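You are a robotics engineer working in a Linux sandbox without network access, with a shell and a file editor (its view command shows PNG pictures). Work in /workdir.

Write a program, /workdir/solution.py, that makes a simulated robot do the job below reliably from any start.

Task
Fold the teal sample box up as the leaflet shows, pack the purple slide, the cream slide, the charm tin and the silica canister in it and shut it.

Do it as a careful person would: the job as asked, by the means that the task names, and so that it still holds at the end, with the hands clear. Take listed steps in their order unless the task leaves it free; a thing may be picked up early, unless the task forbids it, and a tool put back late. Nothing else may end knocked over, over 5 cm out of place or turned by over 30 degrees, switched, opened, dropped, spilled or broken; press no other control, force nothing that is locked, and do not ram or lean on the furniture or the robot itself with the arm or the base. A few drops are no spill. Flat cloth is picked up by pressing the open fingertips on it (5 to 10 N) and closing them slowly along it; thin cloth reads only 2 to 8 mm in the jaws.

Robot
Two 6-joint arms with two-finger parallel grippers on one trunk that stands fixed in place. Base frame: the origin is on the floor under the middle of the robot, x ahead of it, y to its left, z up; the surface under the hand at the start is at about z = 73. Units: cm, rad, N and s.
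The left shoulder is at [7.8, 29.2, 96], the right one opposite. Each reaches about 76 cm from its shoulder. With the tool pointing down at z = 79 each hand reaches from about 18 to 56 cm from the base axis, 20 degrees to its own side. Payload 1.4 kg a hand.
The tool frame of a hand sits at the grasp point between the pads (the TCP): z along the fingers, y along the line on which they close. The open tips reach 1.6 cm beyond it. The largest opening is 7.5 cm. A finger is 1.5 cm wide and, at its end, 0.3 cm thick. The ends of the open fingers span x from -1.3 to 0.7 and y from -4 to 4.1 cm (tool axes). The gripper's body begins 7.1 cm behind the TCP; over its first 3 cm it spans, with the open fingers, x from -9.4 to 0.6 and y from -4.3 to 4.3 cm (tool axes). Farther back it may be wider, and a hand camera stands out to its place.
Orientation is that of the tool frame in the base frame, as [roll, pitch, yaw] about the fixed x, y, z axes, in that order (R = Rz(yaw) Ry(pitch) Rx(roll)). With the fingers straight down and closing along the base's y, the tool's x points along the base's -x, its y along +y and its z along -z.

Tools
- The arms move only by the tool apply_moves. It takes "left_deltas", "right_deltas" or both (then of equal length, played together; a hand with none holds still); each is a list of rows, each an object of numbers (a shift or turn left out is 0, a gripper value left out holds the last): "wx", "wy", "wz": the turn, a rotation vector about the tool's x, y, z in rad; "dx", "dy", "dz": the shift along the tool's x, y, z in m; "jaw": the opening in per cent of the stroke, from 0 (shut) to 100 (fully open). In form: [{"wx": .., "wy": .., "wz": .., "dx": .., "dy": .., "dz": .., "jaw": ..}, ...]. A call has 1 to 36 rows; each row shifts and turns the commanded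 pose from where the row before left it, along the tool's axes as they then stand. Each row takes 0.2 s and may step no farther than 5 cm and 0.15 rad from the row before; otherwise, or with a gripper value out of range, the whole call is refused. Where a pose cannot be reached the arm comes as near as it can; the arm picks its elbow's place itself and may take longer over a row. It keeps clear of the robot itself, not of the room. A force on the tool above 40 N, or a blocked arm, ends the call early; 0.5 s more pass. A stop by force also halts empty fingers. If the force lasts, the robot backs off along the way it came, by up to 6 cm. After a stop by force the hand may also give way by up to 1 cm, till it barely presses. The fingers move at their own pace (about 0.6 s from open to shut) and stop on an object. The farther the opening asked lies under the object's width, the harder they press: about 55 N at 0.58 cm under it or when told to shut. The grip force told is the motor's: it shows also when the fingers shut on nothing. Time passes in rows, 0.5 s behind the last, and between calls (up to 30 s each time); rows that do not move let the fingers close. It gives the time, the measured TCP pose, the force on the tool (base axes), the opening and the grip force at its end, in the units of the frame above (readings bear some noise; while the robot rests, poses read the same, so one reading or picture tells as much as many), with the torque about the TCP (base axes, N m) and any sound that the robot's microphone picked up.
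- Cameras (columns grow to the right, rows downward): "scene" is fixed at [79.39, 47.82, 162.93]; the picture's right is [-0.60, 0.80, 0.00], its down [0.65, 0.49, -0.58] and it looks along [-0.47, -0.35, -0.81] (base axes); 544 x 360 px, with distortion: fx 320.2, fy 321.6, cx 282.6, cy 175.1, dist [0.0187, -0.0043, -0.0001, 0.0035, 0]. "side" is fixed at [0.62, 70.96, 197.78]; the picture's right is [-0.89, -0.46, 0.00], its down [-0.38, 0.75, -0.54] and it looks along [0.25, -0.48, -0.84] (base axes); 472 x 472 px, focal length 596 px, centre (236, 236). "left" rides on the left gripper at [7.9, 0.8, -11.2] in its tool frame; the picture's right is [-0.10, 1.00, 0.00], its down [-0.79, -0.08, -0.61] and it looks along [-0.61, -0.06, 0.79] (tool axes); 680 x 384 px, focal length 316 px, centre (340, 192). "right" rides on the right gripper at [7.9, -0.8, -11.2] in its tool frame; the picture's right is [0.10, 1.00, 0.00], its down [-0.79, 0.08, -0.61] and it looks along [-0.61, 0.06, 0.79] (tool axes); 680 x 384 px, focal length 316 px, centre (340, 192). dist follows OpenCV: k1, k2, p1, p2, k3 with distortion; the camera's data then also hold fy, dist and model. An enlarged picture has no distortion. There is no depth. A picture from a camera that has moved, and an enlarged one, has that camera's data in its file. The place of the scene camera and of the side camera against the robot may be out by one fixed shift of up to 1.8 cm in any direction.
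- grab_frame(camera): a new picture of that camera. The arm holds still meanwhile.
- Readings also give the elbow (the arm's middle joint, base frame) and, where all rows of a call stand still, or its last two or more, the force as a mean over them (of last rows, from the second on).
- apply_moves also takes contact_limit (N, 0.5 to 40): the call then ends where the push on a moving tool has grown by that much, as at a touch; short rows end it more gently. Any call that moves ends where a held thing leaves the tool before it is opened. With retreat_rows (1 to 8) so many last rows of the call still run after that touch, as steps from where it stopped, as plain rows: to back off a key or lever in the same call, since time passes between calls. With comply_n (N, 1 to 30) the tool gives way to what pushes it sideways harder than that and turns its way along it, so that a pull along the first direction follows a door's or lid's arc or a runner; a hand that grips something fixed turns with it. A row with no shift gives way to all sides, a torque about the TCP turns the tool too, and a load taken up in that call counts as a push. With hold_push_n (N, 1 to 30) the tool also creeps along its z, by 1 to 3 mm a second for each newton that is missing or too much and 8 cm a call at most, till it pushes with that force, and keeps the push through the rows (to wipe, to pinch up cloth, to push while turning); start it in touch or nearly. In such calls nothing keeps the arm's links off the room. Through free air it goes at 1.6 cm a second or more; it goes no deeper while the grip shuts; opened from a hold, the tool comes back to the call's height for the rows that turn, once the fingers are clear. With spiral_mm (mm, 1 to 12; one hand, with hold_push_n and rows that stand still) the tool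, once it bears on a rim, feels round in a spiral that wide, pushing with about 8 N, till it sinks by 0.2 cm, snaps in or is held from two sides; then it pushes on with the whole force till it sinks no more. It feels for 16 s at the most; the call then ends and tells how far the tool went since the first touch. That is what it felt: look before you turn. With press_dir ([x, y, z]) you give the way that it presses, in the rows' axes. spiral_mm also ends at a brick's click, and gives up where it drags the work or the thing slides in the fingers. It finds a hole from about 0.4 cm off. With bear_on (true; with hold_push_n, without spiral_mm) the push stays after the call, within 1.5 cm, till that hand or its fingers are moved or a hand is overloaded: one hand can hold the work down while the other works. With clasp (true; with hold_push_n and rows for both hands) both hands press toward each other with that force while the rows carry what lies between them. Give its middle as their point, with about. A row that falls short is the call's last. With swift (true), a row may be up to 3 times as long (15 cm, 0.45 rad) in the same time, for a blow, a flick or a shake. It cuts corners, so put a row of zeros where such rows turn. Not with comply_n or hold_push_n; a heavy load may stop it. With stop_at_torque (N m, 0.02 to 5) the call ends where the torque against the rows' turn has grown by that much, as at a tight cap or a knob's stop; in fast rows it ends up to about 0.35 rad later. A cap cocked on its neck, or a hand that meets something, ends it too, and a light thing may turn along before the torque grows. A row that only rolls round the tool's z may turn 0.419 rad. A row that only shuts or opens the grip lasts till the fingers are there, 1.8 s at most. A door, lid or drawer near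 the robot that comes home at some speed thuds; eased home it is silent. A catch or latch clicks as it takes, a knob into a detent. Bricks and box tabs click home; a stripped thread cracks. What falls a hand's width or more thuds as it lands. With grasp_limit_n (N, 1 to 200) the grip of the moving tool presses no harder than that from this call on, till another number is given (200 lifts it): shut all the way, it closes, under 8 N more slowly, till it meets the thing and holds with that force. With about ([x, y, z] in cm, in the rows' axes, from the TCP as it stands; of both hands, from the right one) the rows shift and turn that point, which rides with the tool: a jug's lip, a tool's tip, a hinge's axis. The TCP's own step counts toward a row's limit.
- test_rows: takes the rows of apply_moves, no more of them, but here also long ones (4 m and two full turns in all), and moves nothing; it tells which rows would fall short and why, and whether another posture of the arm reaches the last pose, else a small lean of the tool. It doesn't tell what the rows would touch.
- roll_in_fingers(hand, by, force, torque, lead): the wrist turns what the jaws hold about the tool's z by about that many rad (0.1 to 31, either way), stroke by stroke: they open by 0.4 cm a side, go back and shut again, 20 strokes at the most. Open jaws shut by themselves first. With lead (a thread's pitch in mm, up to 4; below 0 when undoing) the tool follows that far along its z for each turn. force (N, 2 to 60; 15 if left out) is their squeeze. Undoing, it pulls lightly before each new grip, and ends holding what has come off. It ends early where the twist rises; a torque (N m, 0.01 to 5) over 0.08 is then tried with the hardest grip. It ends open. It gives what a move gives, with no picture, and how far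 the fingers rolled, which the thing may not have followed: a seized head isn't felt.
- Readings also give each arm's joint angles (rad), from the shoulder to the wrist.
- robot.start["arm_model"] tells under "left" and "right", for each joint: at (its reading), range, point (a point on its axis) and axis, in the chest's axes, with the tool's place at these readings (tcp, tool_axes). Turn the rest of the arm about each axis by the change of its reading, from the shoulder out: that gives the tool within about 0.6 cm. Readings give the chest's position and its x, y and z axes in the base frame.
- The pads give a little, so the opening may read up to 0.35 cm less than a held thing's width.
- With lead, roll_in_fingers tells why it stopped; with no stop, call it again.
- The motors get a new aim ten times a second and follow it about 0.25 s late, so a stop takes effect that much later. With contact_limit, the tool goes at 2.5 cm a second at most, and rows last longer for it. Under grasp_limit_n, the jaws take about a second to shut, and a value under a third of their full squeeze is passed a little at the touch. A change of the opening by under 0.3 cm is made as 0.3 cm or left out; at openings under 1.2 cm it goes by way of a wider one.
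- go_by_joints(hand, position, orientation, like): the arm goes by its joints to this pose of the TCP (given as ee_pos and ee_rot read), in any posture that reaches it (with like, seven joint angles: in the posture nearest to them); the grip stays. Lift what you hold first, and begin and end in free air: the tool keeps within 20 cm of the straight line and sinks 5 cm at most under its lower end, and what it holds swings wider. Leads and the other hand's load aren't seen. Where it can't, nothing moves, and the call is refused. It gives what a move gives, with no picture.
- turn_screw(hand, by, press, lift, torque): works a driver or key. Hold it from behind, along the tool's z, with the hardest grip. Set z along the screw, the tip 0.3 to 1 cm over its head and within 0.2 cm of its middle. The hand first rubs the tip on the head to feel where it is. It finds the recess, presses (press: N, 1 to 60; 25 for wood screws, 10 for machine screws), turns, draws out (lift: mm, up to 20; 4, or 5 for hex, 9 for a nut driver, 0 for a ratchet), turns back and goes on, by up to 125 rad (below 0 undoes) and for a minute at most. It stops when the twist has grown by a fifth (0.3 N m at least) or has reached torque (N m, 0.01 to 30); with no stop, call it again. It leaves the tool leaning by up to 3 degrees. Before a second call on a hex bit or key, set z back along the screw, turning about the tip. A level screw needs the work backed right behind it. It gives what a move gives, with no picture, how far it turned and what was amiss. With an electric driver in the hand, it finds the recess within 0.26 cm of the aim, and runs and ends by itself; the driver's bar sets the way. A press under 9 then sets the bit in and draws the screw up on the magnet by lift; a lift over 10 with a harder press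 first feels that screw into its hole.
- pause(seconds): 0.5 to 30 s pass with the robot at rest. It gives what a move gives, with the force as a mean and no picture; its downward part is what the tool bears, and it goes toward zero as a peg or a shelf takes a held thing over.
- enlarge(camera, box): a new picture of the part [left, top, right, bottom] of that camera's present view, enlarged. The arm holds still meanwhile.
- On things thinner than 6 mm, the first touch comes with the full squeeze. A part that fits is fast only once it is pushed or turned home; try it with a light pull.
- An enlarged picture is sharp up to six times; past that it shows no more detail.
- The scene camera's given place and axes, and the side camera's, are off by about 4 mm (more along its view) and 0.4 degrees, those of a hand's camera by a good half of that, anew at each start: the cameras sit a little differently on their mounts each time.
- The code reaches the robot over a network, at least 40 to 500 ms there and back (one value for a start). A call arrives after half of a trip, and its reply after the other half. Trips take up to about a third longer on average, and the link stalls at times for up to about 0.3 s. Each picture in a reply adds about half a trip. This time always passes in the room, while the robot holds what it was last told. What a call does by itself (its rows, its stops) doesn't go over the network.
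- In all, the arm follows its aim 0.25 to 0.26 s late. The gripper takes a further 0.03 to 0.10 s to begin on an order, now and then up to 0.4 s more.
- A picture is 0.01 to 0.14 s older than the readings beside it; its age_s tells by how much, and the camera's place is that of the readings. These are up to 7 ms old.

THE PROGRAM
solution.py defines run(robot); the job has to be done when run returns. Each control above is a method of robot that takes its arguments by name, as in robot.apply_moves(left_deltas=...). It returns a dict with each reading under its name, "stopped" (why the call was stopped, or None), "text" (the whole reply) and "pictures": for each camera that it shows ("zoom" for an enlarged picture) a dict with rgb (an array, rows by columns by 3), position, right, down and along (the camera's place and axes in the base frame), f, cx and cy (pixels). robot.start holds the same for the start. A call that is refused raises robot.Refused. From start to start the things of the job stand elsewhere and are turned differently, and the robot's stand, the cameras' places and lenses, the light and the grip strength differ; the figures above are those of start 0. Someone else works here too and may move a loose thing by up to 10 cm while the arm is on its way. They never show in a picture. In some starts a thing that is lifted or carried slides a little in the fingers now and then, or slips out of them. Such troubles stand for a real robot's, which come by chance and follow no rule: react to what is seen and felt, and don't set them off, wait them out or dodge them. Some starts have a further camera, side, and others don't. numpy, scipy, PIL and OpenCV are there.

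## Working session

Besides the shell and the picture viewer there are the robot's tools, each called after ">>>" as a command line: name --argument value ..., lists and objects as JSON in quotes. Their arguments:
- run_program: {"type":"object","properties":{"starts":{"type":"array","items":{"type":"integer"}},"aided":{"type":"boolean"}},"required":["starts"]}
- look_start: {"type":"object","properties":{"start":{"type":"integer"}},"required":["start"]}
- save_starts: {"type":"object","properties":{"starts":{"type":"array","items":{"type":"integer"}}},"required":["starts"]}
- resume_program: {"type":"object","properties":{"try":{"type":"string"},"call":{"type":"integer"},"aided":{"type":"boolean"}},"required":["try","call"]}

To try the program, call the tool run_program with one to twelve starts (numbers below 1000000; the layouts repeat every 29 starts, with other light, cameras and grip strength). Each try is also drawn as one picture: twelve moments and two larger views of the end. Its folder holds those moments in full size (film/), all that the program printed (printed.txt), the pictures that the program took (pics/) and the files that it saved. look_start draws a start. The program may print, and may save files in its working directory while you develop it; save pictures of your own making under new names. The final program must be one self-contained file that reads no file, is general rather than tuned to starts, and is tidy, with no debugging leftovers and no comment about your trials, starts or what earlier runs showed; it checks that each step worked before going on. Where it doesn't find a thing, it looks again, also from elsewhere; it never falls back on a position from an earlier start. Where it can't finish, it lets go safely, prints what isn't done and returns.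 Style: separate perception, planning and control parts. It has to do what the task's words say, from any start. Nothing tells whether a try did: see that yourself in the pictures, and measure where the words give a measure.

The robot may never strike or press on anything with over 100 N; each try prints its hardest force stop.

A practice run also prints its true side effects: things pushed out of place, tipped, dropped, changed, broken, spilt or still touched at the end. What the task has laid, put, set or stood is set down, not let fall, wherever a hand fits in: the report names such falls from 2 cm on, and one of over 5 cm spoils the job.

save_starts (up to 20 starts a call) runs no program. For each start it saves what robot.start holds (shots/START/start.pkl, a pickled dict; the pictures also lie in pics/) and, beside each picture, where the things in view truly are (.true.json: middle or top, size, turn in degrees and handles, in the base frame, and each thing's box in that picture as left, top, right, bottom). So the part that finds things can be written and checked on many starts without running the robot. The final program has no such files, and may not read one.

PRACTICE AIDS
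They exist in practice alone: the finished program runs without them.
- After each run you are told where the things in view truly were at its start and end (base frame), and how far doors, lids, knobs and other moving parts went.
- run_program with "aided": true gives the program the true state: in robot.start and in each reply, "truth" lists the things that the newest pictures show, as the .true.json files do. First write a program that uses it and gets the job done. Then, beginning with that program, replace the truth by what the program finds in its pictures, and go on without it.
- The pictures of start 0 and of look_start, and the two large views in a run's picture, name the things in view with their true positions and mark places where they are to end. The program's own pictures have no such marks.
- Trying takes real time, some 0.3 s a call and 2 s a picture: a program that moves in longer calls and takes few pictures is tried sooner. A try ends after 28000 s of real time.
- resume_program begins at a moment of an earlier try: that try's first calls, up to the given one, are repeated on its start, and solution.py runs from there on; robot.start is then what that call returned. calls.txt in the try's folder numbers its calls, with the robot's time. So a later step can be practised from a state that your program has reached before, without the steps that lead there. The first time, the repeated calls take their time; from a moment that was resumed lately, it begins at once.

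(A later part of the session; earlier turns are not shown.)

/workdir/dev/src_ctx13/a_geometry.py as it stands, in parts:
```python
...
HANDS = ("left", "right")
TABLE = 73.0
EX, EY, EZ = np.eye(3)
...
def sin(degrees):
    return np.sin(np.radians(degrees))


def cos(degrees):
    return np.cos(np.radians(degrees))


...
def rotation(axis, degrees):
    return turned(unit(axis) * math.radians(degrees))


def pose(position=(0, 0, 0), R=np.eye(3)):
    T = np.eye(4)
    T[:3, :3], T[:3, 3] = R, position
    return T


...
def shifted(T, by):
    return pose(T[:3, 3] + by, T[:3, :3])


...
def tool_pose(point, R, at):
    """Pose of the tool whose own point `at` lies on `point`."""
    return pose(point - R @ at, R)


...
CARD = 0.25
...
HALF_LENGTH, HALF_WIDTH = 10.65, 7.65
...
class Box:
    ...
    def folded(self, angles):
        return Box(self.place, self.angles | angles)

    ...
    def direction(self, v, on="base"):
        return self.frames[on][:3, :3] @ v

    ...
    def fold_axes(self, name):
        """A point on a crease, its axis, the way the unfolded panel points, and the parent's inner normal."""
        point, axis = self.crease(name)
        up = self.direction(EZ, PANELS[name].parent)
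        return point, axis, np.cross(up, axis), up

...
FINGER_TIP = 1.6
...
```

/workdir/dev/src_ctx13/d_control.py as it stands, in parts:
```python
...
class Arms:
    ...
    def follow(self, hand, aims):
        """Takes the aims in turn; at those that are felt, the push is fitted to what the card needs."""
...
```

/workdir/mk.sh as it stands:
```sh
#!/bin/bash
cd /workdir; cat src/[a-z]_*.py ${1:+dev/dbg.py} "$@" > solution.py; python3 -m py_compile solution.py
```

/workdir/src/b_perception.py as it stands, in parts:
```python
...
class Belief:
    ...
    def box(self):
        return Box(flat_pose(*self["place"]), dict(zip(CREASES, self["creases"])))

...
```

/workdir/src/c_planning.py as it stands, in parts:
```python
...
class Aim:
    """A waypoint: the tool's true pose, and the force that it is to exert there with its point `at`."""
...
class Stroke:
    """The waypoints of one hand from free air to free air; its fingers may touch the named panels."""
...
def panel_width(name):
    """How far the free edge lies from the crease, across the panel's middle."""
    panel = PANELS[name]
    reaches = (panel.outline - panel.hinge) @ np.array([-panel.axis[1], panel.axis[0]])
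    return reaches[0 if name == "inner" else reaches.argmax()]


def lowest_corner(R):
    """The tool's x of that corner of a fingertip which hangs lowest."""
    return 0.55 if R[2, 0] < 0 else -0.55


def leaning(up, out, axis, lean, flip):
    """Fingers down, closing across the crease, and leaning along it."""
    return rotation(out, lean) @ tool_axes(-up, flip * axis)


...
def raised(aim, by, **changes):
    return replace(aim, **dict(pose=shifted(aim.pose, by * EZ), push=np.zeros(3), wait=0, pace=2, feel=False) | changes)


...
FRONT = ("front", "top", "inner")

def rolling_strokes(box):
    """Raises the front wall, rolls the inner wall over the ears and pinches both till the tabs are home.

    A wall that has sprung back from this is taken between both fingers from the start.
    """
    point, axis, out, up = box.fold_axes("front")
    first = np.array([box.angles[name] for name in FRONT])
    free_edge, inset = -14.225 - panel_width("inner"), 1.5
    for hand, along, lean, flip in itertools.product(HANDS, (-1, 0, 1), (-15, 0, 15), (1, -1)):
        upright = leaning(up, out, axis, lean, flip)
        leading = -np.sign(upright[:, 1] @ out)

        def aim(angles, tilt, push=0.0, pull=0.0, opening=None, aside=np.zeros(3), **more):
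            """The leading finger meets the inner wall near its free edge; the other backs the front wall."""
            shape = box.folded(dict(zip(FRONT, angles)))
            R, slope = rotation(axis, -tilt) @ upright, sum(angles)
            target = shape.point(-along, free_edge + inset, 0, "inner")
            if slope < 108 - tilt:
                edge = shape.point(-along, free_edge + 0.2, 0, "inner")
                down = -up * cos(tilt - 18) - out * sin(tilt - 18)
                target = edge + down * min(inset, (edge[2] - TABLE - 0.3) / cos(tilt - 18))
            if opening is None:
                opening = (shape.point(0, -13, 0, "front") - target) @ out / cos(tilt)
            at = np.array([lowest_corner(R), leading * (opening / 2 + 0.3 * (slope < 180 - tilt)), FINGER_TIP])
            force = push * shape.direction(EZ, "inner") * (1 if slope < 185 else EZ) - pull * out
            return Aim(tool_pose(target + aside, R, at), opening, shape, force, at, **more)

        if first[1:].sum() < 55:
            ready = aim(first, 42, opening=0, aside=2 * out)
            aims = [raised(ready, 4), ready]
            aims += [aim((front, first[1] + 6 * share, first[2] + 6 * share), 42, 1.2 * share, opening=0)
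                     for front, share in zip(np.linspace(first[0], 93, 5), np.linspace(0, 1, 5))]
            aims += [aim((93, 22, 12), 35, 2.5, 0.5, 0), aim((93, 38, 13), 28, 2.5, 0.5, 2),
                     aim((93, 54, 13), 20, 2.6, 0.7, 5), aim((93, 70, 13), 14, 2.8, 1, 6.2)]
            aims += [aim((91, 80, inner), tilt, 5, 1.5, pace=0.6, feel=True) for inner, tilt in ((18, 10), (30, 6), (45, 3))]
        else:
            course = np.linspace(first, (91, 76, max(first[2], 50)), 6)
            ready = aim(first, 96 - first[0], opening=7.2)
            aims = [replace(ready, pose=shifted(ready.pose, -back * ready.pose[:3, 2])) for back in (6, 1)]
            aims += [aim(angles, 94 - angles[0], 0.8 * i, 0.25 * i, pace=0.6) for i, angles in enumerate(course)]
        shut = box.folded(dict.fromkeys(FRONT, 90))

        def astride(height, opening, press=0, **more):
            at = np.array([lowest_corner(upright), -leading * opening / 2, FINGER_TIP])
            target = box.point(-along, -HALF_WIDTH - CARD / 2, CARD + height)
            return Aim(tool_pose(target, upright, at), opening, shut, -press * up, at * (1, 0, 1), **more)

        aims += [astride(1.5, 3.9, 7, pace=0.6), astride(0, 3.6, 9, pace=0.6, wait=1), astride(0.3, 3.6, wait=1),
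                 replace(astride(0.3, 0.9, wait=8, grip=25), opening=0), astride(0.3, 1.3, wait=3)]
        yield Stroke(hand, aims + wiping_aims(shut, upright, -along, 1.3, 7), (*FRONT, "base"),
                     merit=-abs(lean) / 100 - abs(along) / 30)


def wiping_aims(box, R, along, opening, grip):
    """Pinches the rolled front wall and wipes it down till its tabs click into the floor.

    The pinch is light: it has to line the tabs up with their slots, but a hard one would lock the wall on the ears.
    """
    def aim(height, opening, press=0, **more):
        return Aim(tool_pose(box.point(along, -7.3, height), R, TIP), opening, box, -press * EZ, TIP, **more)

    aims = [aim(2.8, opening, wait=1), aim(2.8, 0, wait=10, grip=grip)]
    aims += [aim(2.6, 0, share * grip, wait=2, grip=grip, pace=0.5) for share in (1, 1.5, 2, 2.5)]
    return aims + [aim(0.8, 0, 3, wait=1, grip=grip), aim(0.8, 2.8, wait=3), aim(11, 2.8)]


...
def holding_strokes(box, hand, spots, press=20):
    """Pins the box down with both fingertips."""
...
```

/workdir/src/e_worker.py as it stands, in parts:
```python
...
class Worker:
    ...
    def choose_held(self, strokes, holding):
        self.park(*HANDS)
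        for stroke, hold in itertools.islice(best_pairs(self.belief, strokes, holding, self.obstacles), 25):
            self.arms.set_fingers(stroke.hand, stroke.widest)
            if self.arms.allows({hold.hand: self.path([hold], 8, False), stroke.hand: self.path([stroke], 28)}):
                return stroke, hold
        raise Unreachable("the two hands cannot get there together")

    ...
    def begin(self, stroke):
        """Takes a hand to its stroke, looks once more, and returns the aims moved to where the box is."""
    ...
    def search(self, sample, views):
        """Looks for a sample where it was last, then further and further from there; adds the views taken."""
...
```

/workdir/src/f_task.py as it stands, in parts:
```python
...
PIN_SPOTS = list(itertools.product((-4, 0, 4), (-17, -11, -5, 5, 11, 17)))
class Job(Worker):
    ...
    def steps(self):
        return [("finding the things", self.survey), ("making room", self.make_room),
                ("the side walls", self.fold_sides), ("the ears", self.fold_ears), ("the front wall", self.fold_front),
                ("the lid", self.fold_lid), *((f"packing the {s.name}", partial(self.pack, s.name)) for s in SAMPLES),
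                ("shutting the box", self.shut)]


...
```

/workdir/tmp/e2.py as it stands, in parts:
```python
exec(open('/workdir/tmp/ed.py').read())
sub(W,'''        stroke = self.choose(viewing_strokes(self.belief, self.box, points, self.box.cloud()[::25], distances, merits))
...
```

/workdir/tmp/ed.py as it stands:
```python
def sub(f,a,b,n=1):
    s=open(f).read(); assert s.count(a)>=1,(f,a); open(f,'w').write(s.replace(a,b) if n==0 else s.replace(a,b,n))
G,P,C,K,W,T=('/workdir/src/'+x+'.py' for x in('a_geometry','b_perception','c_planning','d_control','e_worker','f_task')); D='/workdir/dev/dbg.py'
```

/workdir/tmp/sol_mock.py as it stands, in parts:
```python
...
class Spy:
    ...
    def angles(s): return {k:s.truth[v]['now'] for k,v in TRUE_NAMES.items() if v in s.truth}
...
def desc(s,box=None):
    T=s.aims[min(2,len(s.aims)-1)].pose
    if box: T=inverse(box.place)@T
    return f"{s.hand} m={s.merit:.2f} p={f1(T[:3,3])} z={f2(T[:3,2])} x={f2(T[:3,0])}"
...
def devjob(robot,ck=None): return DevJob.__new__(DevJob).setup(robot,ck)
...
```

```bash
cd /workdir && for r in 105_start0 105_start5 105_start8 105_start10 105_start13 105_start12 102_start2 102_start3 102_start6; do echo "== $r"; awk '/TRY the inner wall/{f=1} /STEP the lid/{f=0} f' runs/$r/log.txt | grep -vE "^      |test|LOOK|BEGIN" | sed -E "s/apply_moves \[[^]]*\]/mv/; s/be\+=.*//; s/None//; s/\[[-0-9. ]*\]//g; s/\?//g; s/front=//; s/top=//; s/inner=//" | cut -c1-90 | awk '{k=$0; sub(/^[0-9]+ /,"",k); if(k!=p)print; p=k}' | head -14; done
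```

```text
== 105_start0
324 ## TRY the inner wall does not stay rolled in ('front',) 1
325 mv    43 11 7 s+=86 s-=89 fe+=93 fe-=91 
333 mv    91 73 18 s+=86 s-=89 fe+=98 fe-=98 
334 mv    91 74 22 s+=87 s-=89 fe+=98 fe-=98 
335 mv    91 76 35 s+=88 s-=89 fe+=96 fe-=97 
336 mv    90 96 30 s+=90 s-=89 fe+=92 fe-=92 
337 mv    90 97 56 s+=90 s-=89 fe+=91 fe-=90 
338 mv    t1 89 78 91 back=1 s+=90 s-=89 fe+=90 fe-=90 
339 mv    90 70 108 s+=90 s-=89 fe+=90 fe-=90 
340 mv    90 70 108 s+=90 s-=90 fe+=90 fe-=90 
345 ## TRY the tabs do not click home () 1
347 mv    90 70 108 s+=90 s-=90 fe+=90 fe-=90 
350 mv    90 80 100 s+=90 s-=90 fe+=90 fe-=90 
355 mv  ['heard: click, click']  90 86 94 s+=89 s-=90 fe+=90 fe-=90 
== 105_start5
327 ## TRY the inner wall does not stay rolled in ('front',) 1
328 mv    42 4 15 s+=86 s-=89 fe+=94 fe-=95 
336 mv    91 56 32 s+=85 s-=89 fe+=100 fe-=107 
337 mv    91 64 32 s+=85 s-=89 fe+=100 fe-=107 
338 mv    91 62 40 s+=86 s-=89 fe+=99 fe-=105 
339 mv    90 74 55 s+=88 s-=89 fe+=94 fe-=95 
340 mv    89 96 57 s+=90 s-=89 fe+=90 fe-=90 
341 mv    89 76 94 s+=90 s-=89 fe+=90 fe-=90 
342 mv stopped in row 2 (left hand): the held thing left the tool; the commanded pose is n
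343 mv    90 70 108 s+=90 s-=89 fe+=90 fe-=90 
346 mv    90 70 108 s+=90 s-=90 fe+=90 fe-=90 
352 ## TRY the tabs do not click home () 1
354 mv    90 70 108 s+=90 s-=90 fe+=90 fe-=90 
357 mv    90 74 106 s+=90 s-=90 fe+=90 fe-=90 
== 105_start8
271 ## TRY the inner wall does not stay rolled in ('front',) 1
272 mv    43 11 8 s+=86 s-=90 fe+=94 fe-=94 
280 mv    91 72 20 s+=86 s-=90 fe+=97 fe-=99 
281 mv    91 73 24 s+=87 s-=90 fe+=97 fe-=99 
282 mv    91 72 36 s+=87 s-=90 fe+=96 fe-=97 
283 mv    90 96 32 s+=90 s-=90 fe+=90 fe-=92 
284 mv stopped in row 2 (left hand): the held thing left the tool; the commanded pose is n
285 mv    90 97 37 s+=90 s-=90 fe+=90 fe-=92 
286 mv    90 98 39 s+=90 s-=90 fe+=90 fe-=92 
287 mv    90 98 55 s+=90 s-=90 fe+=90 fe-=90 
288 mv    89 84 82 s+=90 s-=90 fe+=90 fe-=90 
289 mv    90 70 109 s+=90 s-=90 fe+=90 fe-=90 
291 mv    90 70 109 s+=89 s-=90 fe+=90 fe-=90 
296 ## TRY the tabs do not click home () 1
== 105_start10
479 ## TRY the inner wall does not stay rolled in ('front',) 1
480 mv    41 10 9 s+=84 s-=89 fe+=94 fe-=91 
489 mv    91 60 22 s+=84 s-=89 fe+=98 fe-=107 
490 mv    91 63 26 s+=84 s-=89 fe+=98 fe-=108 
491 mv    91 63 32 s+=85 s-=89 fe+=98 fe-=107 
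492 mv    90 74 59 s+=88 s-=89 fe+=94 fe-=94 
493 mv    89 93 60 s+=90 s-=89 fe+=90 fe-=90 
494 mv    t1 89 72 101 back=1 s+=89 s-=89 fe+=90 fe-=90 
495 mv    90 70 108 s+=89 s-=89 fe+=90 fe-=90 
496 mv    90 70 108 s+=89 s-=90 fe+=90 fe-=90 
501 ## TRY the tabs do not click home () 1
503 mv    90 70 108 s+=89 s-=90 fe+=90 fe-=90 
506 mv    90 77 103 s+=89 s-=90 fe+=90 fe-=90 
508 mv    90 77 102 s+=89 s-=90 fe+=90 fe-=90 
== 105_start13
350 ## TRY the inner wall does not stay rolled in ('front',) 1
351 mv    44 11 9 s+=89 s-=89 fe+=96 fe-=96 
359 mv    91 75 19 s+=88 s-=89 fe+=98 fe-=98 
360 mv    91 81 20 s+=89 s-=89 fe+=98 fe-=98 
361 mv    91 82 24 s+=89 s-=89 fe+=96 fe-=97 
362 mv    90 94 26 s+=90 s-=89 fe+=94 fe-=94 
363 mv    90 98 56 s+=90 s-=89 fe+=92 fe-=92 
364 mv    89 82 85 s+=90 s-=89 fe+=90 fe-=90 
365 mv    90 70 107 s+=90 s-=89 fe+=90 fe-=90 
366 mv    90 70 107 s+=90 s-=90 fe+=90 fe-=90 
371 ## TRY the tabs do not click home () 1
373 mv    90 70 107 s+=90 s-=90 fe+=90 fe-=90 
376 mv  ['heard: click, click']  90 82 99 s+=89 s-=89 fe+=90 fe-=90 
377 mv    90 81 98 s+=89 s-=89 fe+=90 fe-=90 
== 105_start12
388 ## TRY the inner wall does not stay rolled in ('front',) 1
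389 mv    41 1 17 s+=85 s-=90 fe+=93 fe-=94 
399 mv    91 60 36 s+=85 s-=90 fe+=97 fe-=104 
400 mv    91 60 39 s+=85 s-=90 fe+=97 fe-=104 
401 mv    91 60 48 s+=85 s-=90 fe+=96 fe-=101 
402 mv    91 61 61 s+=86 s-=90 fe+=94 fe-=98 
403 mv    88 63 90 s+=87 s-=90 fe+=89 fe-=91 
404 mv    90 63 117 s+=88 s-=90 fe+=90 fe-=90 
405 mv    t5 78 39 78 back=5 s+=87 s-=90 fe+=88 fe-=90 
406 mv    78 39 78 s+=85 s-=90 fe+=88 fe-=90 
407 mv    78 39 61 s+=85 s-=90 fe+=88 fe-=90 
408 mv    51 35 61 s+=85 s-=90 fe+=88 fe-=90 
415 ## TRY the inner wall does not stay rolled in ('front',) 2
416 mv    51 35 61 s+=85 s-=90 fe+=88 fe-=90 
== 102_start2
348 ## TRY the inner wall does not stay rolled in ('front',) 1
349 mv    44 7 11 s+=87 s-=88 fe+=95 fe-=94 
357 mv    91 62 25 s+=87 s-=88 fe+=98 fe-=98 
358 mv    91 74 25 s+=87 s-=88 fe+=97 fe-=97 
359 mv    91 75 31 s+=87 s-=88 fe+=95 fe-=95 
360 mv    90 80 37 s+=88 s-=88 fe+=94 fe-=94 
361 mv    90 97 55 s+=90 s-=88 fe+=92 fe-=92 
362 mv    t1 89 81 87 back=1 s+=90 s-=88 fe+=90 fe-=90 
363 mv    90 70 108 s+=90 s-=88 fe+=90 fe-=90 
364 mv    90 70 108 s+=90 s-=90 fe+=90 fe-=90 
369 ## TRY the tabs do not click home () 1
371 mv    90 70 108 s+=90 s-=90 fe+=90 fe-=90 
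374 mv  ['heard: click, click']  90 83 97 s+=90 s-=90 fe+=90 fe-=90 
375 mv    t1 90 83 97 back=-1 s+=90 s-=90 fe+=90 fe-=90 
== 102_start3
318 ## TRY the inner wall does not stay rolled in ('front',) 1
319 mv    44 12 7 s+=89 s-=86 fe+=95 fe-=95 
327 mv    91 72 19 s+=89 s-=86 fe+=103 fe-=101 
328 mv    91 72 22 s+=89 s-=87 fe+=103 fe-=101 
329 mv    91 70 34 s+=89 s-=87 fe+=101 fe-=100 
330 mv    91 79 43 s+=89 s-=89 fe+=96 fe-=95 
331 mv stopped in row 11 (right hand): the held thing left the tool; the commanded pose is
332 mv    89 96 58 s+=89 s-=90 fe+=90 fe-=90 
335 mv    t1 89 78 91 back=1 s+=89 s-=90 fe+=90 fe-=90 
336 mv    90 80 100 s+=89 s-=89 fe+=90 fe-=90 
337 mv    90 80 99 s+=90 s-=89 fe+=90 fe-=90 
338 mv  ['heard: click, click']  90 80 99 s+=90 s-=89 fe+=90 fe-=90 
339 mv    90 80 99 s+=90 s-=89 fe+=90 fe-=90 
347 mv    90 87 92 s+=90 s-=89 fe+=90 fe-=90 
== 102_start6
337 ## TRY the inner wall does not stay rolled in ('front',) 1
338 mv    43 8 11 s+=89 s-=90 fe+=94 fe-=94 
346 mv    91 67 24 s+=89 s-=90 fe+=97 fe-=97 
347 mv    91 82 22 s+=89 s-=90 fe+=96 fe-=96 
348 mv    90 84 24 s+=89 s-=90 fe+=95 fe-=95 
349 mv    90 91 25 s+=90 s-=90 fe+=94 fe-=94 
350 mv    90 96 56 s+=90 s-=90 fe+=91 fe-=91 
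351 mv    t1 89 72 100 back=1 s+=90 s-=90 fe+=90 fe-=90 
352 mv stopped in row 2 (left hand): the held thing left the tool; the commanded pose is n
353 mv    t1 90 74 106 back=1 s+=90 s-=90 fe+=90 fe-=90 
354 mv    90 77 102 s+=90 s-=90 fe+=90 fe-=90 
355 mv    90 78 101 s+=90 s-=90 fe+=90 fe-=90 
357 mv    90 79 100 s+=90 s-=90 fe+=90 fe-=90 
362 ## TRY the tabs do not click home () 1
```

```bash
cd /workdir && grep -n "^RIM\|^HALF_\|^CARD\|^TABLE\|^FINGER_TIP\|^FULL_OPENING" src/a_geometry.py && sed -n '/^def blank/,/^CREASES/p' src/a_geometry.py | head -50; sed -n '/^class Box/,/^class /p' src/a_geometry.py | head -70
```

```text
20:TABLE = 73.0
133:CARD = 0.25
134:RIM = 6.15
135:HALF_LENGTH, HALF_WIDTH = 10.65, 7.65
312:FINGER_TIP = 1.6
313:FULL_OPENING = 7.5
def blank_panels():
    def symmetric(*half):
        return np.array([*half, *((-x, y) for x, y in reversed(half))])

    def mirrored(points, sx, sy=1):
        return (np.array(points) * (sx, sy))[::sx * sy]

    panels = {
        "base": Panel("", (0, 0), (0, 0), symmetric((10.65, -7.65), (10.65, 7.65))),
        "front": Panel("base", (0, -7.65), (-1, 0), symmetric((10.75, -13.575), (10.75, -8.2), (10.65, -7.65))),
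        "top": Panel("front", (0, -13.575), (-1, 0), symmetric((10.38, -14.225), (10.38, -13.575))),
        "inner": Panel("top", (0, -14.225), (-1, 0), symmetric(
            (4.15, -19.83), (4.35, -20.1), (7.35, -20.1), (7.55, -19.83), (10.08, -19.83), (10.38, -14.225))),
        "back": Panel("base", (0, 7.65), (1, 0), symmetric((10.65, 7.65), (10.65, 13.575))),
        "lid": Panel("back", (0, 13.575), (1, 0), symmetric((10.21, 13.575), (10.21, 27.87))),
        "flap": Panel("lid", (0, 27.87), (1, 0), symmetric((9.7, 27.87), (8.45, 32.87))),
    }
    side = [(10.65, -7.33), (16.56, -7.33), (16.56, 7.33), (10.65, 7.33)]
    ear = [(10.93, 7.33), (16.38, 7.33), (16.38, 11.3), (15.38, 13.27), (10.93, 13.27)]
    wing = [(10.21, 14.25), (11.2, 14.45), (12.2, 15.1), (13.2, 16.25), (14.2, 17.8), (15.22, 19.8),
            (15.22, 25.2), (10.21, 27.2)]
    for s, sign in ((1, "+"), (-1, "-")):
        panels["side" + sign] = Panel("base", (10.65 * s, 0), (0, -s), mirrored(side, s))
        panels["front ear" + sign] = Panel("side" + sign, (13.65 * s, -7.33), (-1, 0), mirrored(ear, s, -1))
        panels["back ear" + sign] = Panel("side" + sign, (13.65 * s, 7.33), (1, 0), mirrored(ear, s))
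        panels["wing" + sign] = Panel("lid", (10.21 * s, 22.0), (0, -s), mirrored(wing, s))
    return panels


PANELS = blank_panels()
CREASES = [name for name in PANELS if name != "base"]
class Box:
    """The box at one moment: where it lies and how far each crease is folded."""

    def __init__(self, place, angles=None):
        self.place = place
        self.angles = {name: 0.0 for name in CREASES} | (angles or {})
        self.frames = {"base": place}
        for name in CREASES:
            panel = PANELS[name]
            fold = swung(np.array([*panel.hinge, CARD / 2]), (*panel.axis, 0), self.angles[name])
            self.frames[name] = self.frames[panel.parent] @ fold

    def folded(self, angles):
        return Box(self.place, self.angles | angles)

    def at(self, place):
        """The same shape at another place (x, y, yaw)."""
        box = copy.copy(self)
        box.place = flat_pose(*place)
        box.frames = {name: box.place @ inverse(self.place) @ frame for name, frame in self.frames.items()}
        return box

    def point(self, x, y, z=0.0, on="base"):
        return moved(self.frames[on], (x, y, z))

    def direction(self, v, on="base"):
        return self.frames[on][:3, :3] @ v

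    def crease(self, name):
        """A point on a crease and its axis."""
        panel = PANELS[name]
        return self.point(*panel.hinge, CARD / 2, panel.parent), self.direction((*panel.axis, 0), panel.parent)

    def fold_axes(self, name):
        """A point on a crease, its axis, the way the unfolded panel points, and the parent's inner normal."""
        point, axis = self.crease(name)
        up = self.direction(EZ, PANELS[name].parent)
        return point, axis, np.cross(up, axis), up

    def cloud(self, without=()):
        return np.vstack([moved(self.frames[name], SURFACES[name]) for name in PANELS if name not in without])


# ======================================================================================================
# Geometry: the samples, each made of convex parts. A slide's toe points along its y.
# ======================================================================================================

def sole(*stations):
    """A piece of a slide's sole, from its (y, left edge, right edge) at some stations."""
    return np.array([(x, y, z) for y, *edges in stations for x in edges for z in (0.2, 1.5)])


def disc(radius, z):
    return np.array([(radius * cos(angle), radius * sin(angle), z) for angle in range(0, 360, 20)])


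SLIDE = [sole((-6.7, -0.4, 0.4), (-6.3, -1.35, 1.3), (-5.5, -1.8, 1.8), (-4.2, -1.95, 1.9), (-2, -1.85, 1.95)),
         sole((-2, -1.85, 1.95), (0, -2.0, 2.15), (2, -2.35, 2.55)),
         sole((2, -2.35, 2.55), (4.2, -2.3, 2.5), (5.5, -1.9, 2.0), (6.3, -1.3, 1.2), (6.7, -0.2, 0.2)),
         np.array([(half * cos(angle), y, 1.5 + rise * sin(angle))
                   for y, half, rise in ((-1.15, 2.2, 2.8), (3.7, 2.5, 1.1)) for angle in range(0, 181, 30)])]
TIN, CANISTER = ([np.vstack([disc(radius, 0), disc(radius, height)])] for radius, height in ((1.75, 2.2), (1.2, 3.0)))


@dataclass
class Sample:
```

```bash
cd /workdir && cp -r src dev/src_ctx14a && cat > tmp/e1.py <<'EOF'
exec(open('tmp/ed.py').read())
a=open(C).read()
i=a.index('def rolling_strokes(box):'); j=a.index('def wiping_aims(')
a=a[:i]+'''def rolling_strokes(box):
    """Raises the front wall, bends the inner wall over the ears and runs both fingers down over the fold.

    They stay close together on the way down, or the inner crease would give way instead of the wall's top.
    A wall that has sprung back from this is bent over already.
    """
    point, axis, out, up = box.fold_axes("front")
    first = np.array([box.angles[name] for name in FRONT])
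    free_edge, inset = -14.225 - panel_width("inner"), 1.5
    for hand, along, lean, flip in itertools.product(HANDS, (-1, 0, 1), (-15, 0, 15), (1, -1)):
        upright = leaning(up, out, axis, lean, flip)
        leading = -np.sign(upright[:, 1] @ out)

        def bending(angles, tilt, opening, push=0.0, pull=0.0, aside=np.zeros(3), **more):
            """The leading finger meets the inner wall near its free edge."""
            shape = box.folded(dict(zip(FRONT, angles)))
            R, slope = rotation(axis, -tilt) @ upright, sum(angles)
            target = shape.point(-along, free_edge + inset, 0, "inner")
            if slope < 108 - tilt:
                edge = shape.point(-along, free_edge + 0.2, 0, "inner")
                down = -up * cos(tilt - 18) - out * sin(tilt - 18)
                target = edge + down * min(inset, (edge[2] - TABLE - 0.3) / cos(tilt - 18))
            at = np.array([lowest_corner(R), leading * (opening / 2 + 0.3 * (slope < 180 - tilt)), FINGER_TIP])
            force = push * shape.direction(EZ, "inner") - pull * out
            return Aim(tool_pose(target + aside, R, at), opening, shape, force, at, **more)

        def astride(angles, tilt, opening, height, press=0.0, push=0.0, off=0.0, **more):
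            """The trailing fingertip meets the front wall at this height; the leading one is beyond the fold."""
            shape, R = box.folded(dict(zip(FRONT, angles))), rotation(axis, -tilt) @ upright
            at = np.array([lowest_corner(R), -leading * opening / 2, FINGER_TIP])
            target = shape.point(-along, -HALF_WIDTH - CARD / 2 - height, -off, "front")
            force = push * shape.direction(EZ, "front") - press * up
            return Aim(tool_pose(target, R, at), opening, shape, force, at * (1, press == 0, 1), **(dict(pace=0.6) | more))

        if first[1:].sum() < 55:
            ready = bending(first, 42, 0, aside=2 * out)
            aims = [raised(ready, 4), ready]
            aims += [bending((front, first[1] + 6 * share, first[2] + 6 * share), 42, 0, 1.2 * share)
                     for front, share in zip(np.linspace(first[0], 93, 5), np.linspace(0, 1, 5))]
            aims += [bending((93, 22, 12), 35, 0, 2.5, 0.5), bending((93, 38, 13), 28, 2, 2.5, 0.5),
                     bending((93, 54, 13), 20, 5, 2.6, 0.7), bending((93, 70, 13), 14, 6.2, 2.8, 1),
                     bending((91, 76, 16), 12, 5.4, 3.5, 1.5, pace=0.6, wait=1)]
            aims += [astride((91, 62, 13), tilt, opening, 4.7, 1.5, 1) for tilt, opening in ((22, 4.8), (30, 4.1), (37, 3.4))]
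        else:
            ready = astride(first, 50, 7.2, 4.7, off=1)
            aims = [replace(ready, pose=shifted(ready.pose, -5 * ready.pose[:3, 2]), pace=1), ready]
            aims += [astride((front, *first[1:]), tilt, 7.2, 4.7, push=push)
                     for front, tilt, push in np.linspace((first[0], 50, 0), (91, 41, 2.5), 5)]
            aims += [astride((91, *first[1:]), 41, opening, 4.7, push=2.5) for opening in (6.4, 5.6, 4.8, 4.1, 3.4)]
        aims += [astride((91, 70, 18), 37, 2.8, 4.7, 3, 0.5), astride((91, 90, 25), 28, 2.4, 4.4, 8, -1),
                 astride((90, 95, 45), 18, 2.1, 3.8, 11, -1, wait=1), astride((90, 95, 60), 8, 2.1, 2.9, 11, wait=1)]
        shut = (90, 90, 90)
        aims += [astride(shut, 0, 2.5, 1.5, 9), astride(shut, 0, 2.9, 0, 9, wait=1), astride(shut, 0, 2.9, 0.3, wait=1),
                 replace(astride(shut, 0, 0.9, 0.3, wait=8, grip=25, pace=1), opening=0), astride(shut, 0, 1.3, 0.3, wait=3)]
        yield Stroke(hand, aims + wiping_aims(aims[-1].box, upright, -along, 1.3, 7), (*FRONT, "base"),
                     merit=-abs(lean) / 100 - abs(along) / 30)


'''+a[j:]
open(C,'w').write(a)
EOF
python3 tmp/e1.py && cat > dev/t2.py <<'EOF'
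def run(robot):
    CKS=['/workdir/runs/105_start12/ck_c388_3.pkl']
    j=devjob(robot,CKS[0]); spots=[(x,y) for x,y in PIN_SPOTS if y>0]
    st,hold=j.choose_held(rolling_strokes(j.box),lambda hand: holding_strokes(j.box,hand,spots,20))
    print(desc(st,j.box),desc(hold,j.box))
    j.arms.follow(hold.hand,j.begin(hold))
    aims=j.begin(st)
    j.arms.follow(st.hand,aims[:10])
    steps(j,st,aims[10:],['front','top','inner','side+','front ear+','front ear-']); print(j.arms.clicks)
EOF
./mk.sh dev/t2.py
```

```text
(no output)
```

>>> resume_program --try "105_start12" --call 388 --aided true

```text
start 12: the program ran to its end; ended at 1187 s after 46 calls; force stops 0; side effects: sample box right back ear is still touched; picture: runs/107_start12/film.png
truly, at the start (base frame, cm): teal sample box middle [43.2, -16.0, 73.1], turned -164.0 degrees; purple slide middle [48.9, 25.5, 75.2], turned -54.0 degrees; teal sample box inside top [43.2, -16.1, 73.3], turned -164.0 degrees; cream slide middle [63.0, 19.7, 75.2], turned -8.0 degrees; charm tin middle [52.6, -52.9, 74.1], turned -174.0 degrees; silica canister middle [32.2, -40.3, 74.5], turned -109.0 degrees; teal sample box inner wall middle [38.5, 0.5, 73.1], turned to -0.0 degrees (shut 90.0, open 0.0); teal sample box wall top middle [39.3, -2.6, 73.1], turned to -0.0 degrees (shut 90.0, open 0.0); teal sample box front wall middle [40.2, -5.8, 73.1], turned to -0.0 degrees (shut 90.0, open 0.0); teal sample box right back ear middle [32.9, -29.6, 73.1], turned to 0.0 degrees (shut 90.0, open 0.0); teal sample box right side middle [30.1, -19.7, 73.1], turned to 0.0 degrees (shut 90.0, open 0.0); teal sample box right front ear middle [27.3, -9.8, 73.1], turned to -0.0 degrees (shut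 90.0, open 0.0); teal sample box right lid wing middle [37.0, -39.7, 73.1], turned to 0.0 degrees (shut 90.0, open 0.0); teal sample box left front ear middle [53.4, -2.4, 73.1], turned to -0.0 degrees (shut 90.0, open 0.0); teal sample box back wall middle [46.1, -26.2, 73.1], turned to -0.0 degrees (shut 90.0, open 0.0); teal sample box lid middle [48.9, -35.9, 73.1], turned to -0.0 degrees (shut 90.0, open 0.0)
truly, at the end (base frame, cm): teal sample box middle [43.1, 8.6, 73.2], turned 179.0 degrees; purple slide middle [59.8, 39.0, 75.2], turned -92.0 degrees; teal sample box inside top [43.1, 8.4, 73.3], turned 179.0 degrees; cream slide middle [62.3, 29.3, 75.2], turned 57.0 degrees; charm tin middle [52.6, -52.9, 74.1], turned -174.0 degrees; silica canister middle [35.3, -51.4, 74.5], turned -109.0 degrees; teal sample box right back ear middle [34.9, 0.6, 76.3], turned to 74.8 degrees (shut 90.0, open 0.0); teal sample box inner wall middle [43.3, 17.1, 79.5], turned to 68.4 degrees (shut 90.0, open 0.0); teal sample box back wall middle [43.0, -2.1, 73.2], turned to -0.0 degrees (shut 90.0, open 0.0); teal sample box wall top middle [43.4, 19.9, 78.2], turned to 38.6 degrees (shut 90.0, open 0.0); teal sample box right side middle [32.2, 8.8, 76.1], turned to 84.9 degrees (shut 90.0, open 0.0); teal sample box front wall middle [43.3, 18.1, 75.5], turned to 52.0 degrees (shut 90.0, open 0.0); teal sample box right front ear middle [35.3, 16.1, 76.3], turned to 88.7 degrees (shut 90.0, open 0.0); teal sample box left back ear middle [50.7, 1.2, 76.1], turned to 91.9 degrees (shut 90.0, open 0.0); teal sample box left front ear middle [51.0, 15.8, 76.1], turned to 89.6 degrees (shut 90.0, open 0.0); teal sample box lid middle [42.8, -12.2, 73.1], turned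 to 0.0 degrees (shut 90.0, open 0.0)
truly, parts that move: teal sample box inner wall turns from 90 (shut) to 0 (open) degrees: -0 at the start, -0 to 114.5 on the way, 68.4 at the end; teal sample box wall top turns from 90 (shut) to 0 (open) degrees: -0 at the start, -0 to 69.2 on the way, 38.6 at the end; teal sample box front wall turns from 90 (shut) to 0 (open) degrees: -0 at the start, -0 to 90.8 on the way, 52 at the end; teal sample box right back ear turns from 90 (shut) to 0 (open) degrees: 0 at the start, 0 to 93.6 on the way, 74.8 at the end; teal sample box right side turns from 90 (shut) to 0 (open) degrees: 0 at the start, 0 to 88.2 on the way, 84.9 at the end; teal sample box right front ear turns from 90 (shut) to 0 (open) degrees: -0 at the start, -0 to 95 on the way, 88.7 at the end; teal sample box right lid wing turns from 90 (shut) to 0 (open) degrees: 0 at the start, 0 to 0.3 on the way, 0.3 at the end; teal sample box left front ear turns from 90 (shut) to 0 (open) degrees: -0 at the start, -0 to 101.5 on the way, 89.6 at the end
left m=-0.13 p=[1.6 -16.2 8.6] z=[0.00 0.67 -0.74] x=[1.00 0.00 0.00] right m=-0.01 p=[4.2 5.3 1.9] z=[-0.24 -0.44 -0.87] x=[0.42 0.76 -0.50]
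0 93 70 13 | 91 33 52 85 95 101 [-0.3 0.6 0.4] w6.2 G0 P3.0 g1.1
1 91 76 16 | 91 34 59 85 94 99 [0.8 0.6 0.2] w5.4 G1 P3.7 g1.3
2 91 62 13 | 91 30 56 84 94 100 [0.7 0.1 0.2] w4.9 G2 P1.8 g0.7
3 91 62 13 | 91 28 53 84 94 101 [0.7 0.2 0.2] w4.1 G3 P1.8 g0.8
4 91 62 13 | 91 26 49 84 95 102 [0.7 0.3 0.2] w3.5 G4 P1.8 g0.8
5 91 70 18 | 91 28 52 84 94 100 [0.6 0.2 0.3] w2.8 G4 P3.0 g1.4
6 91 90 25 | 88 45 68 84 94 95 [0.6 -0.2 0.0] w2.4 G3 P8.0 g3.2
7 90 95 45 | 89 69 94 88 90 90 [0.4 -1.3 -2.1] w2.1 G2 P11.0 g1.6
8 90 95 60 | 89 68 98 88 90 90 [0.5 -1.2 -2.0] w2.1 G2 P11.0 g1.0
9 90 90 90 | 89 66 98 88 90 90 [-0.1 -1.2 -1.5] w2.5 G3 P9.0 g1.3
10 90 90 90 | 89 65 97 88 90 90 [-0.1 -1.3 -0.1] w2.9 G0 P9.0 g2.5
11 90 90 90 | 89 63 96 88 90 90 [-0.1 -0.6 -0.1] w2.9 G3 P0.0 g0.6
12 90 90 90 | 90 67 113 88 90 90 [-0.0 -0.2 -0.2] w0.9 G39 P0.0 g0.3
13 90 90 90 | 90 66 111 88 90 90 [-0.0 -0.4 -0.2] w1.3 G2 P0.0 g0.4
14 90 90 90 | 90 65 111 88 90 90 [0.5 -0.3 -1.1] w1.3 G2 P0.0 g1.2
15 90 90 90 | 90 65 114 88 90 90 [0.4 -0.6 -0.9] w1.0 G7 P0.0 g1.1
16 90 90 90 | 90 65 114 88 90 90 [0.5 -0.7 -1.7] w0.9 G4 P7.0 g0.3
17 90 90 90 | 90 65 114 88 90 90 [0.5 -0.8 -2.2] w0.9 G6 P10.5 g0.5
18 90 90 90 | 90 65 114 88 90 90 [0.5 -0.8 -2.3] w0.9 G5 P14.0 g1.3
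19 90 90 90 | 90 65 114 88 90 90 [0.5 -0.8 -2.5] w0.9 G6 P17.5 g2.1
20 90 90 90 | 90 65 114 88 90 90 [0.2 -0.6 -0.6] w0.9 G6 P3.0 g0.4
21 90 90 90 | 89 56 105 88 90 90 [0.1 -0.4 -0.4] w2.7 G3 P0.0 g0.6
22 90 90 90 | 52 39 68 85 89 90 [-0.1 -0.5 -0.6] w2.6 G0 P0.0 g0.7
0
```

```bash
cd /workdir && cat > tmp/sides.py <<'EOF'
import re,sys,glob
for d in sys.argv[1:]:
  for f in sorted(glob.glob(f'runs/{d}_start*/log.txt')):
    L=open(f).read().split('\n'); out=[]; cur=None
    for i,l in enumerate(L):
        m=re.search(r"TRY the (side.) wall does not stand",l)
        if m or 'STEP the ears' in l:
            if cur: out.append(cur)
            cur=dict(s=m.group(1),mx=0,ear=0,F=0,rest=0,x=0) if m else None
            if not m: break
        if cur:
            s=cur['s'][-1]
            if 'BEGIN' in l: cur['b']=l.split('BEGIN')[1].split(' x=')[0]
            a=re.search(r" s\%s=(-?\d+)"%s,l)
            if a and 'apply' in l:
                v=int(a.group(1)); cur['rest']=v; cur['mx']=max(cur['mx'],v); cur['x']=re.search(r"\[([-\d.]+) [-\d.]+ [-\d.]+\]",l).group(1)
                e=[int(x) for x in re.findall(r"[fb]e\%s=(-?\d+)"%s,l)]; cur['ear']=e
    for c in out: print(f[5:16],c['s'],'x',c['x'],'rest',c['rest'],'ears',c['ear'],c.get('b'))
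EOF
python3 tmp/sides.py 101 102 105; awk '/TRY the side\+ wall does not stand/{f=1} /STEP the ears/{f=0} f' runs/105_start12/log.txt | sed -E "s/apply_moves \[[^]]*\]/mv/; s/None//" | cut -c1-150 | tail -42 | head -30
```

```text
101_start1/ side- x 37.6 rest 88 ears [-17, -17]  left m=-0.83 p=[-12.5 -4.4 2.5] z=[0.17 0.26 -0.95]
101_start1/ side+ x 43.0 rest 86 ears [-12, -12]  right m=-0.00 p=[12.8 0.6 3.0] z=[-0.34 0.00 -0.94]
101_start11 side- x 39.1 rest 89 ears [-19, -19]  left m=-1.08 p=[-12.3 0.1 1.8] z=[-0.00 0.26 -0.97]
101_start11 side+ x 46.7 rest 84 ears [-9, -9]  left m=-0.05 p=[12.7 0.1 3.1] z=[-0.33 0.26 -0.91]
101_start11 side+ x 46.7 rest 90 ears [-21, -22]  right m=-0.05 p=[8.4 -0.1 7.7] z=[-0.33 -0.26 -0.91]
101_start3/ side+ x 35.4 rest 88 ears [-18, -18]  right m=-0.96 p=[12.6 -0.3 2.5] z=[-0.15 0.50 -0.85]
101_start3/ side- x 41.8 rest 86 ears [-12, -12]  left m=-0.06 p=[-12.8 0.5 2.9] z=[0.34 0.00 -0.94]
101_start7/ side- x 39.5 rest 88 ears [-17, -17]  left m=-1.00 p=[-12.3 0.1 1.8] z=[-0.00 0.26 -0.97]
101_start7/ side+ x 47.3 rest 84 ears [-9, -9]  left m=0.00 p=[12.6 -0.6 3.2] z=[-0.34 -0.00 -0.94]
101_start7/ side+ x 47.3 rest 87 ears [-12, -12]  left m=-0.05 p=[8.4 0.1 7.7] z=[-0.33 0.26 -0.91]
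102_start0/ side- x 36.3 rest 88 ears [-17, -17]  left m=-0.87 p=[-12.4 0.1 1.9] z=[-0.00 0.26 -0.97]
102_start0/ side+ x 38.8 rest 85 ears [-11, -12]  left m=-0.55 p=[12.3 4.2 1.8] z=[0.00 0.50 -0.87]
102_start2/ side- x 37.6 rest 87 ears [-12, -12]  left m=-0.94 p=[-12.6 -4.8 2.5] z=[0.15 0.50 -0.85]
102_start2/ side+ x 41.9 rest 83 ears [-8, -8]  left m=-0.27 p=[12.5 -4.8 2.4] z=[-0.15 0.50 -0.85]
102_start2/ side+ x 42.0 rest 87 ears [-11, -12]  left m=0.00 p=[8.4 -0.6 7.6] z=[-0.34 -0.00 -0.94]
102_start3/ side+ x 35.3 rest 88 ears [-17, -18]  right m=-0.66 p=[12.3 -4.4 2.8] z=[-0.17 0.26 -0.95]
102_start3/ side- x 42.2 rest 85 ears [-11, -11]  left m=-0.05 p=[-12.6 -0.1 3.2] z=[0.33 -0.26 -0.91]
102_start5/ side- x 38.1 rest 88 ears [-16, -16]  left m=-0.89 p=[-12.3 0.1 1.9] z=[0.00 0.26 -0.97]
102_start5/ side+ x 42.5 rest 83 ears [-7, -8]  left m=-0.10 p=[12.6 -5.0 3.2] z=[-0.34 0.00 -0.94]
102_start5/ side+ x 42.5 rest 88 ears [-18, -18]  right m=-0.05 p=[8.5 -0.1 7.6] z=[-0.33 -0.26 -0.91]
102_start6/ side- x 38.4 rest 89 ears [-19, -19]  left m=-0.79 p=[-12.6 -4.4 2.5] z=[0.17 0.26 -0.95]
102_start6/ side+ x 43.6 rest 84 ears [-9, -9]  left m=0.00 p=[12.6 -0.5 3.1] z=[-0.34 -0.00 -0.94]
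102_start6/ side+ x 43.7 rest 89 ears [-17, -17]  right m=-0.05 p=[8.4 -0.1 7.7] z=[-0.33 -0.26 -0.91]
102_start8/ side- x 37.3 rest 88 ears [-17, -18]  left m=-0.82 p=[-12.3 -4.4 1.8] z=[-0.00 0.26 -0.97]
102_start8/ side+ x 42.3 rest 86 ears [-12, -12]  right m=-0.08 p=[12.6 5.1 3.0] z=[-0.34 0.00 -0.94]
105_start0/ side- x 36.5 rest 88 ears [-17, -17]  left m=-0.89 p=[-12.4 0.1 1.9] z=[0.00 0.26 -0.97]
105_start0/ side+ x 38.5 rest 85 ears [-11, -11]  left m=-0.53 p=[12.3 4.2 1.8] z=[0.00 0.50 -0.87]
105_start10 side- x 37.5 rest 88 ears [-17, -17]  left m=-0.95 p=[-12.6 -4.8 2.5] z=[0.15 0.50 -0.85]
105_start10 side+ x 42.1 rest 83 ears [-8, -8]  left m=-0.27 p=[12.4 -4.8 2.6] z=[-0.15 0.50 -0.85]
105_start12 side- x 35.0 rest 90 ears [-21, -22]  left m=-0.22 p=[-12.5 -4.4 2.5] z=[0.17 0.26 -0.95]
105_start12 side+ x 42.7 rest 84 ears [-9, -10]  left m=0.00 p=[12.7 -0.5 2.9] z=[-0.34 -0.00 -0.94]
105_start13 side- x 36.9 rest 88 ears [-15, -15]  left m=-0.94 p=[-12.6 -4.8 2.5] z=[0.15 0.50 -0.85]
105_start13 side+ x 42.2 rest 82 ears [-6, -6]  left m=-0.20 p=[12.7 -5.1 2.9] z=[-0.34 -0.00 -0.94]
105_start13 side+ x 42.2 rest 88 ears [-16, -16]  right m=0.00 p=[8.5 5.0 7.5] z=[-0.34 0.00 -0.94]
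105_start5/ side- x 37.6 rest 88 ears [-16, -16]  left m=-0.81 p=[-12.4 0.1 1.9] z=[-0.00 0.26 -0.97]
105_start5/ side+ x 43.6 rest 82 ears [-6, -6]  left m=-0.02 p=[12.8 -5.0 2.9] z=[-0.34 -0.00 -0.94]
105_start5/ side+ x 43.6 rest 89 ears [-18, -19]  right m=0.00 p=[8.5 5.0 7.5] z=[-0.34 0.00 -0.94]
105_start8/ side- x 37.4 rest 89 ears [-19, -19]  left m=-0.82 p=[-12.3 -4.4 1.8] z=[0.00 0.26 -0.97]
105_start8/ side+ x 42.5 rest 85 ears [-11, -12]  right m=-0.06 p=[12.6 5.0 3.1] z=[-0.34 0.00 -0.94]
190 mv  [] [42.4 6.7 -180.0] s+=10 s-=88 fe-=-21? be-=-22
      l gap 0.3 1d F[-1.0 -0.1 -0.4] w7.47 | r gap 8.0 13d F[-2.3 -2.6 23.6] w5.99
190 ## BEGIN left m=0.00 p=[12.7 -0.5 2.9] z=[-0.34 -0.00 -0.94] x=[0.00 -1.00 0.00]
191 mv  [] [42.4 6.7 -180.0] s+=10 s-=88? fe-=-21? be-=-22
      l gap 0.4 1d F[0.3 0.4 1.1] w7.47 | r gap 8.0 13d F[-2.9 -1.3 24.4] w5.99
192 LOOK left 0.99 n132 err[-0.0 0.1 0.5] 
193 mv  [] [42.7 6.7 180.0] t2 lid=2 s+=38 s-=88? fe-=-21? be-=-22
      l gap 2.8 6d F[-5.3 -0.7 -1.8] w7.5 | r gap 8.1 13d F[-2.2 -0.5 23.0] w5.99
      feel push 1.4 lag 1.92 give 0.69
194 mv  [] [42.7 6.7 180.0] s+=68 s-=88? fe-=-21? be-=-22
      l gap 2.8 6d F[-3.3 -0.1 0.2] w7.49 | r gap 8.1 13d F[-1.3 -1.7 24.3] w5.99
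      feel push 3.6 lag 0.41 give 0.73
195 mv  [] [42.7 6.7 180.0] s+=88 s-=88? fe-=-21? be-=-21
      l gap 2.4 6d F[-4.8 2.3 0.5] w7.49 | r gap 8.1 13d F[-2.8 -0.2 23.4] w5.99
      feel push 4.0 lag -0.11 give 0.67
196 mv  [] [42.7 6.7 180.0] s+=101 s-=88? fe-=-21? be-=-21
      l gap 2.1 5d F[-3.6 1.4 0.5] w7.49 | r gap 8.1 13d F[-1.9 -1.0 24.2] w5.99
      feel push 3.9 lag 0.05 give 0.53
197 mv  [] [42.7 6.7 180.0] s+=118 s-=88? fe-=-21? be-=-21
      l gap 1.6 3d F[-5.5 2.7 3.0] w7.49 | r gap 8.1 13d F[-3.2 -0.4 23.7] w5.99
      feel push 4.0 lag 0.03 give 0.36
198 mv  [] [42.7 6.7 180.0] s+=135 s-=88? fe-=-21? be-=-21
      l gap 0.9 1d F[-0.9 -1.4 3.2] w7.47 | r gap 8.1 13d F[-2.2 -1.2 23.2] w5.99
      feel push 4.1 lag 0.03 give 0.22
199 mv  [] [42.7 6.7 180.0] s+=135 s-=88? fe+=-1 fe-=-21? be+=-1 be-=-21
      l gap 1.0 2d F[-2.4 1.1 3.3] w7.47 | r gap 8.1 13d F[-2.2 -0.9 24.1] w5.99
      feel push 4.1 lag 0.03 give 0.22
200 mv  [] [42.7 6.7 180.0] s+=97 s-=88? fe+=-9 fe-=-21? be+=-10 be-=-21
      l gap 0.3 1d F[-0.1 -1.4 -1.2] w7.47 | r gap 8.1 13d F[-1.8 -1.3 24.5] w5.99
201 mv  [] [42.7 6.7 180.0] s+=84 s-=88? fe+=-9 fe-=-21? be+=-10 be-=-21
```

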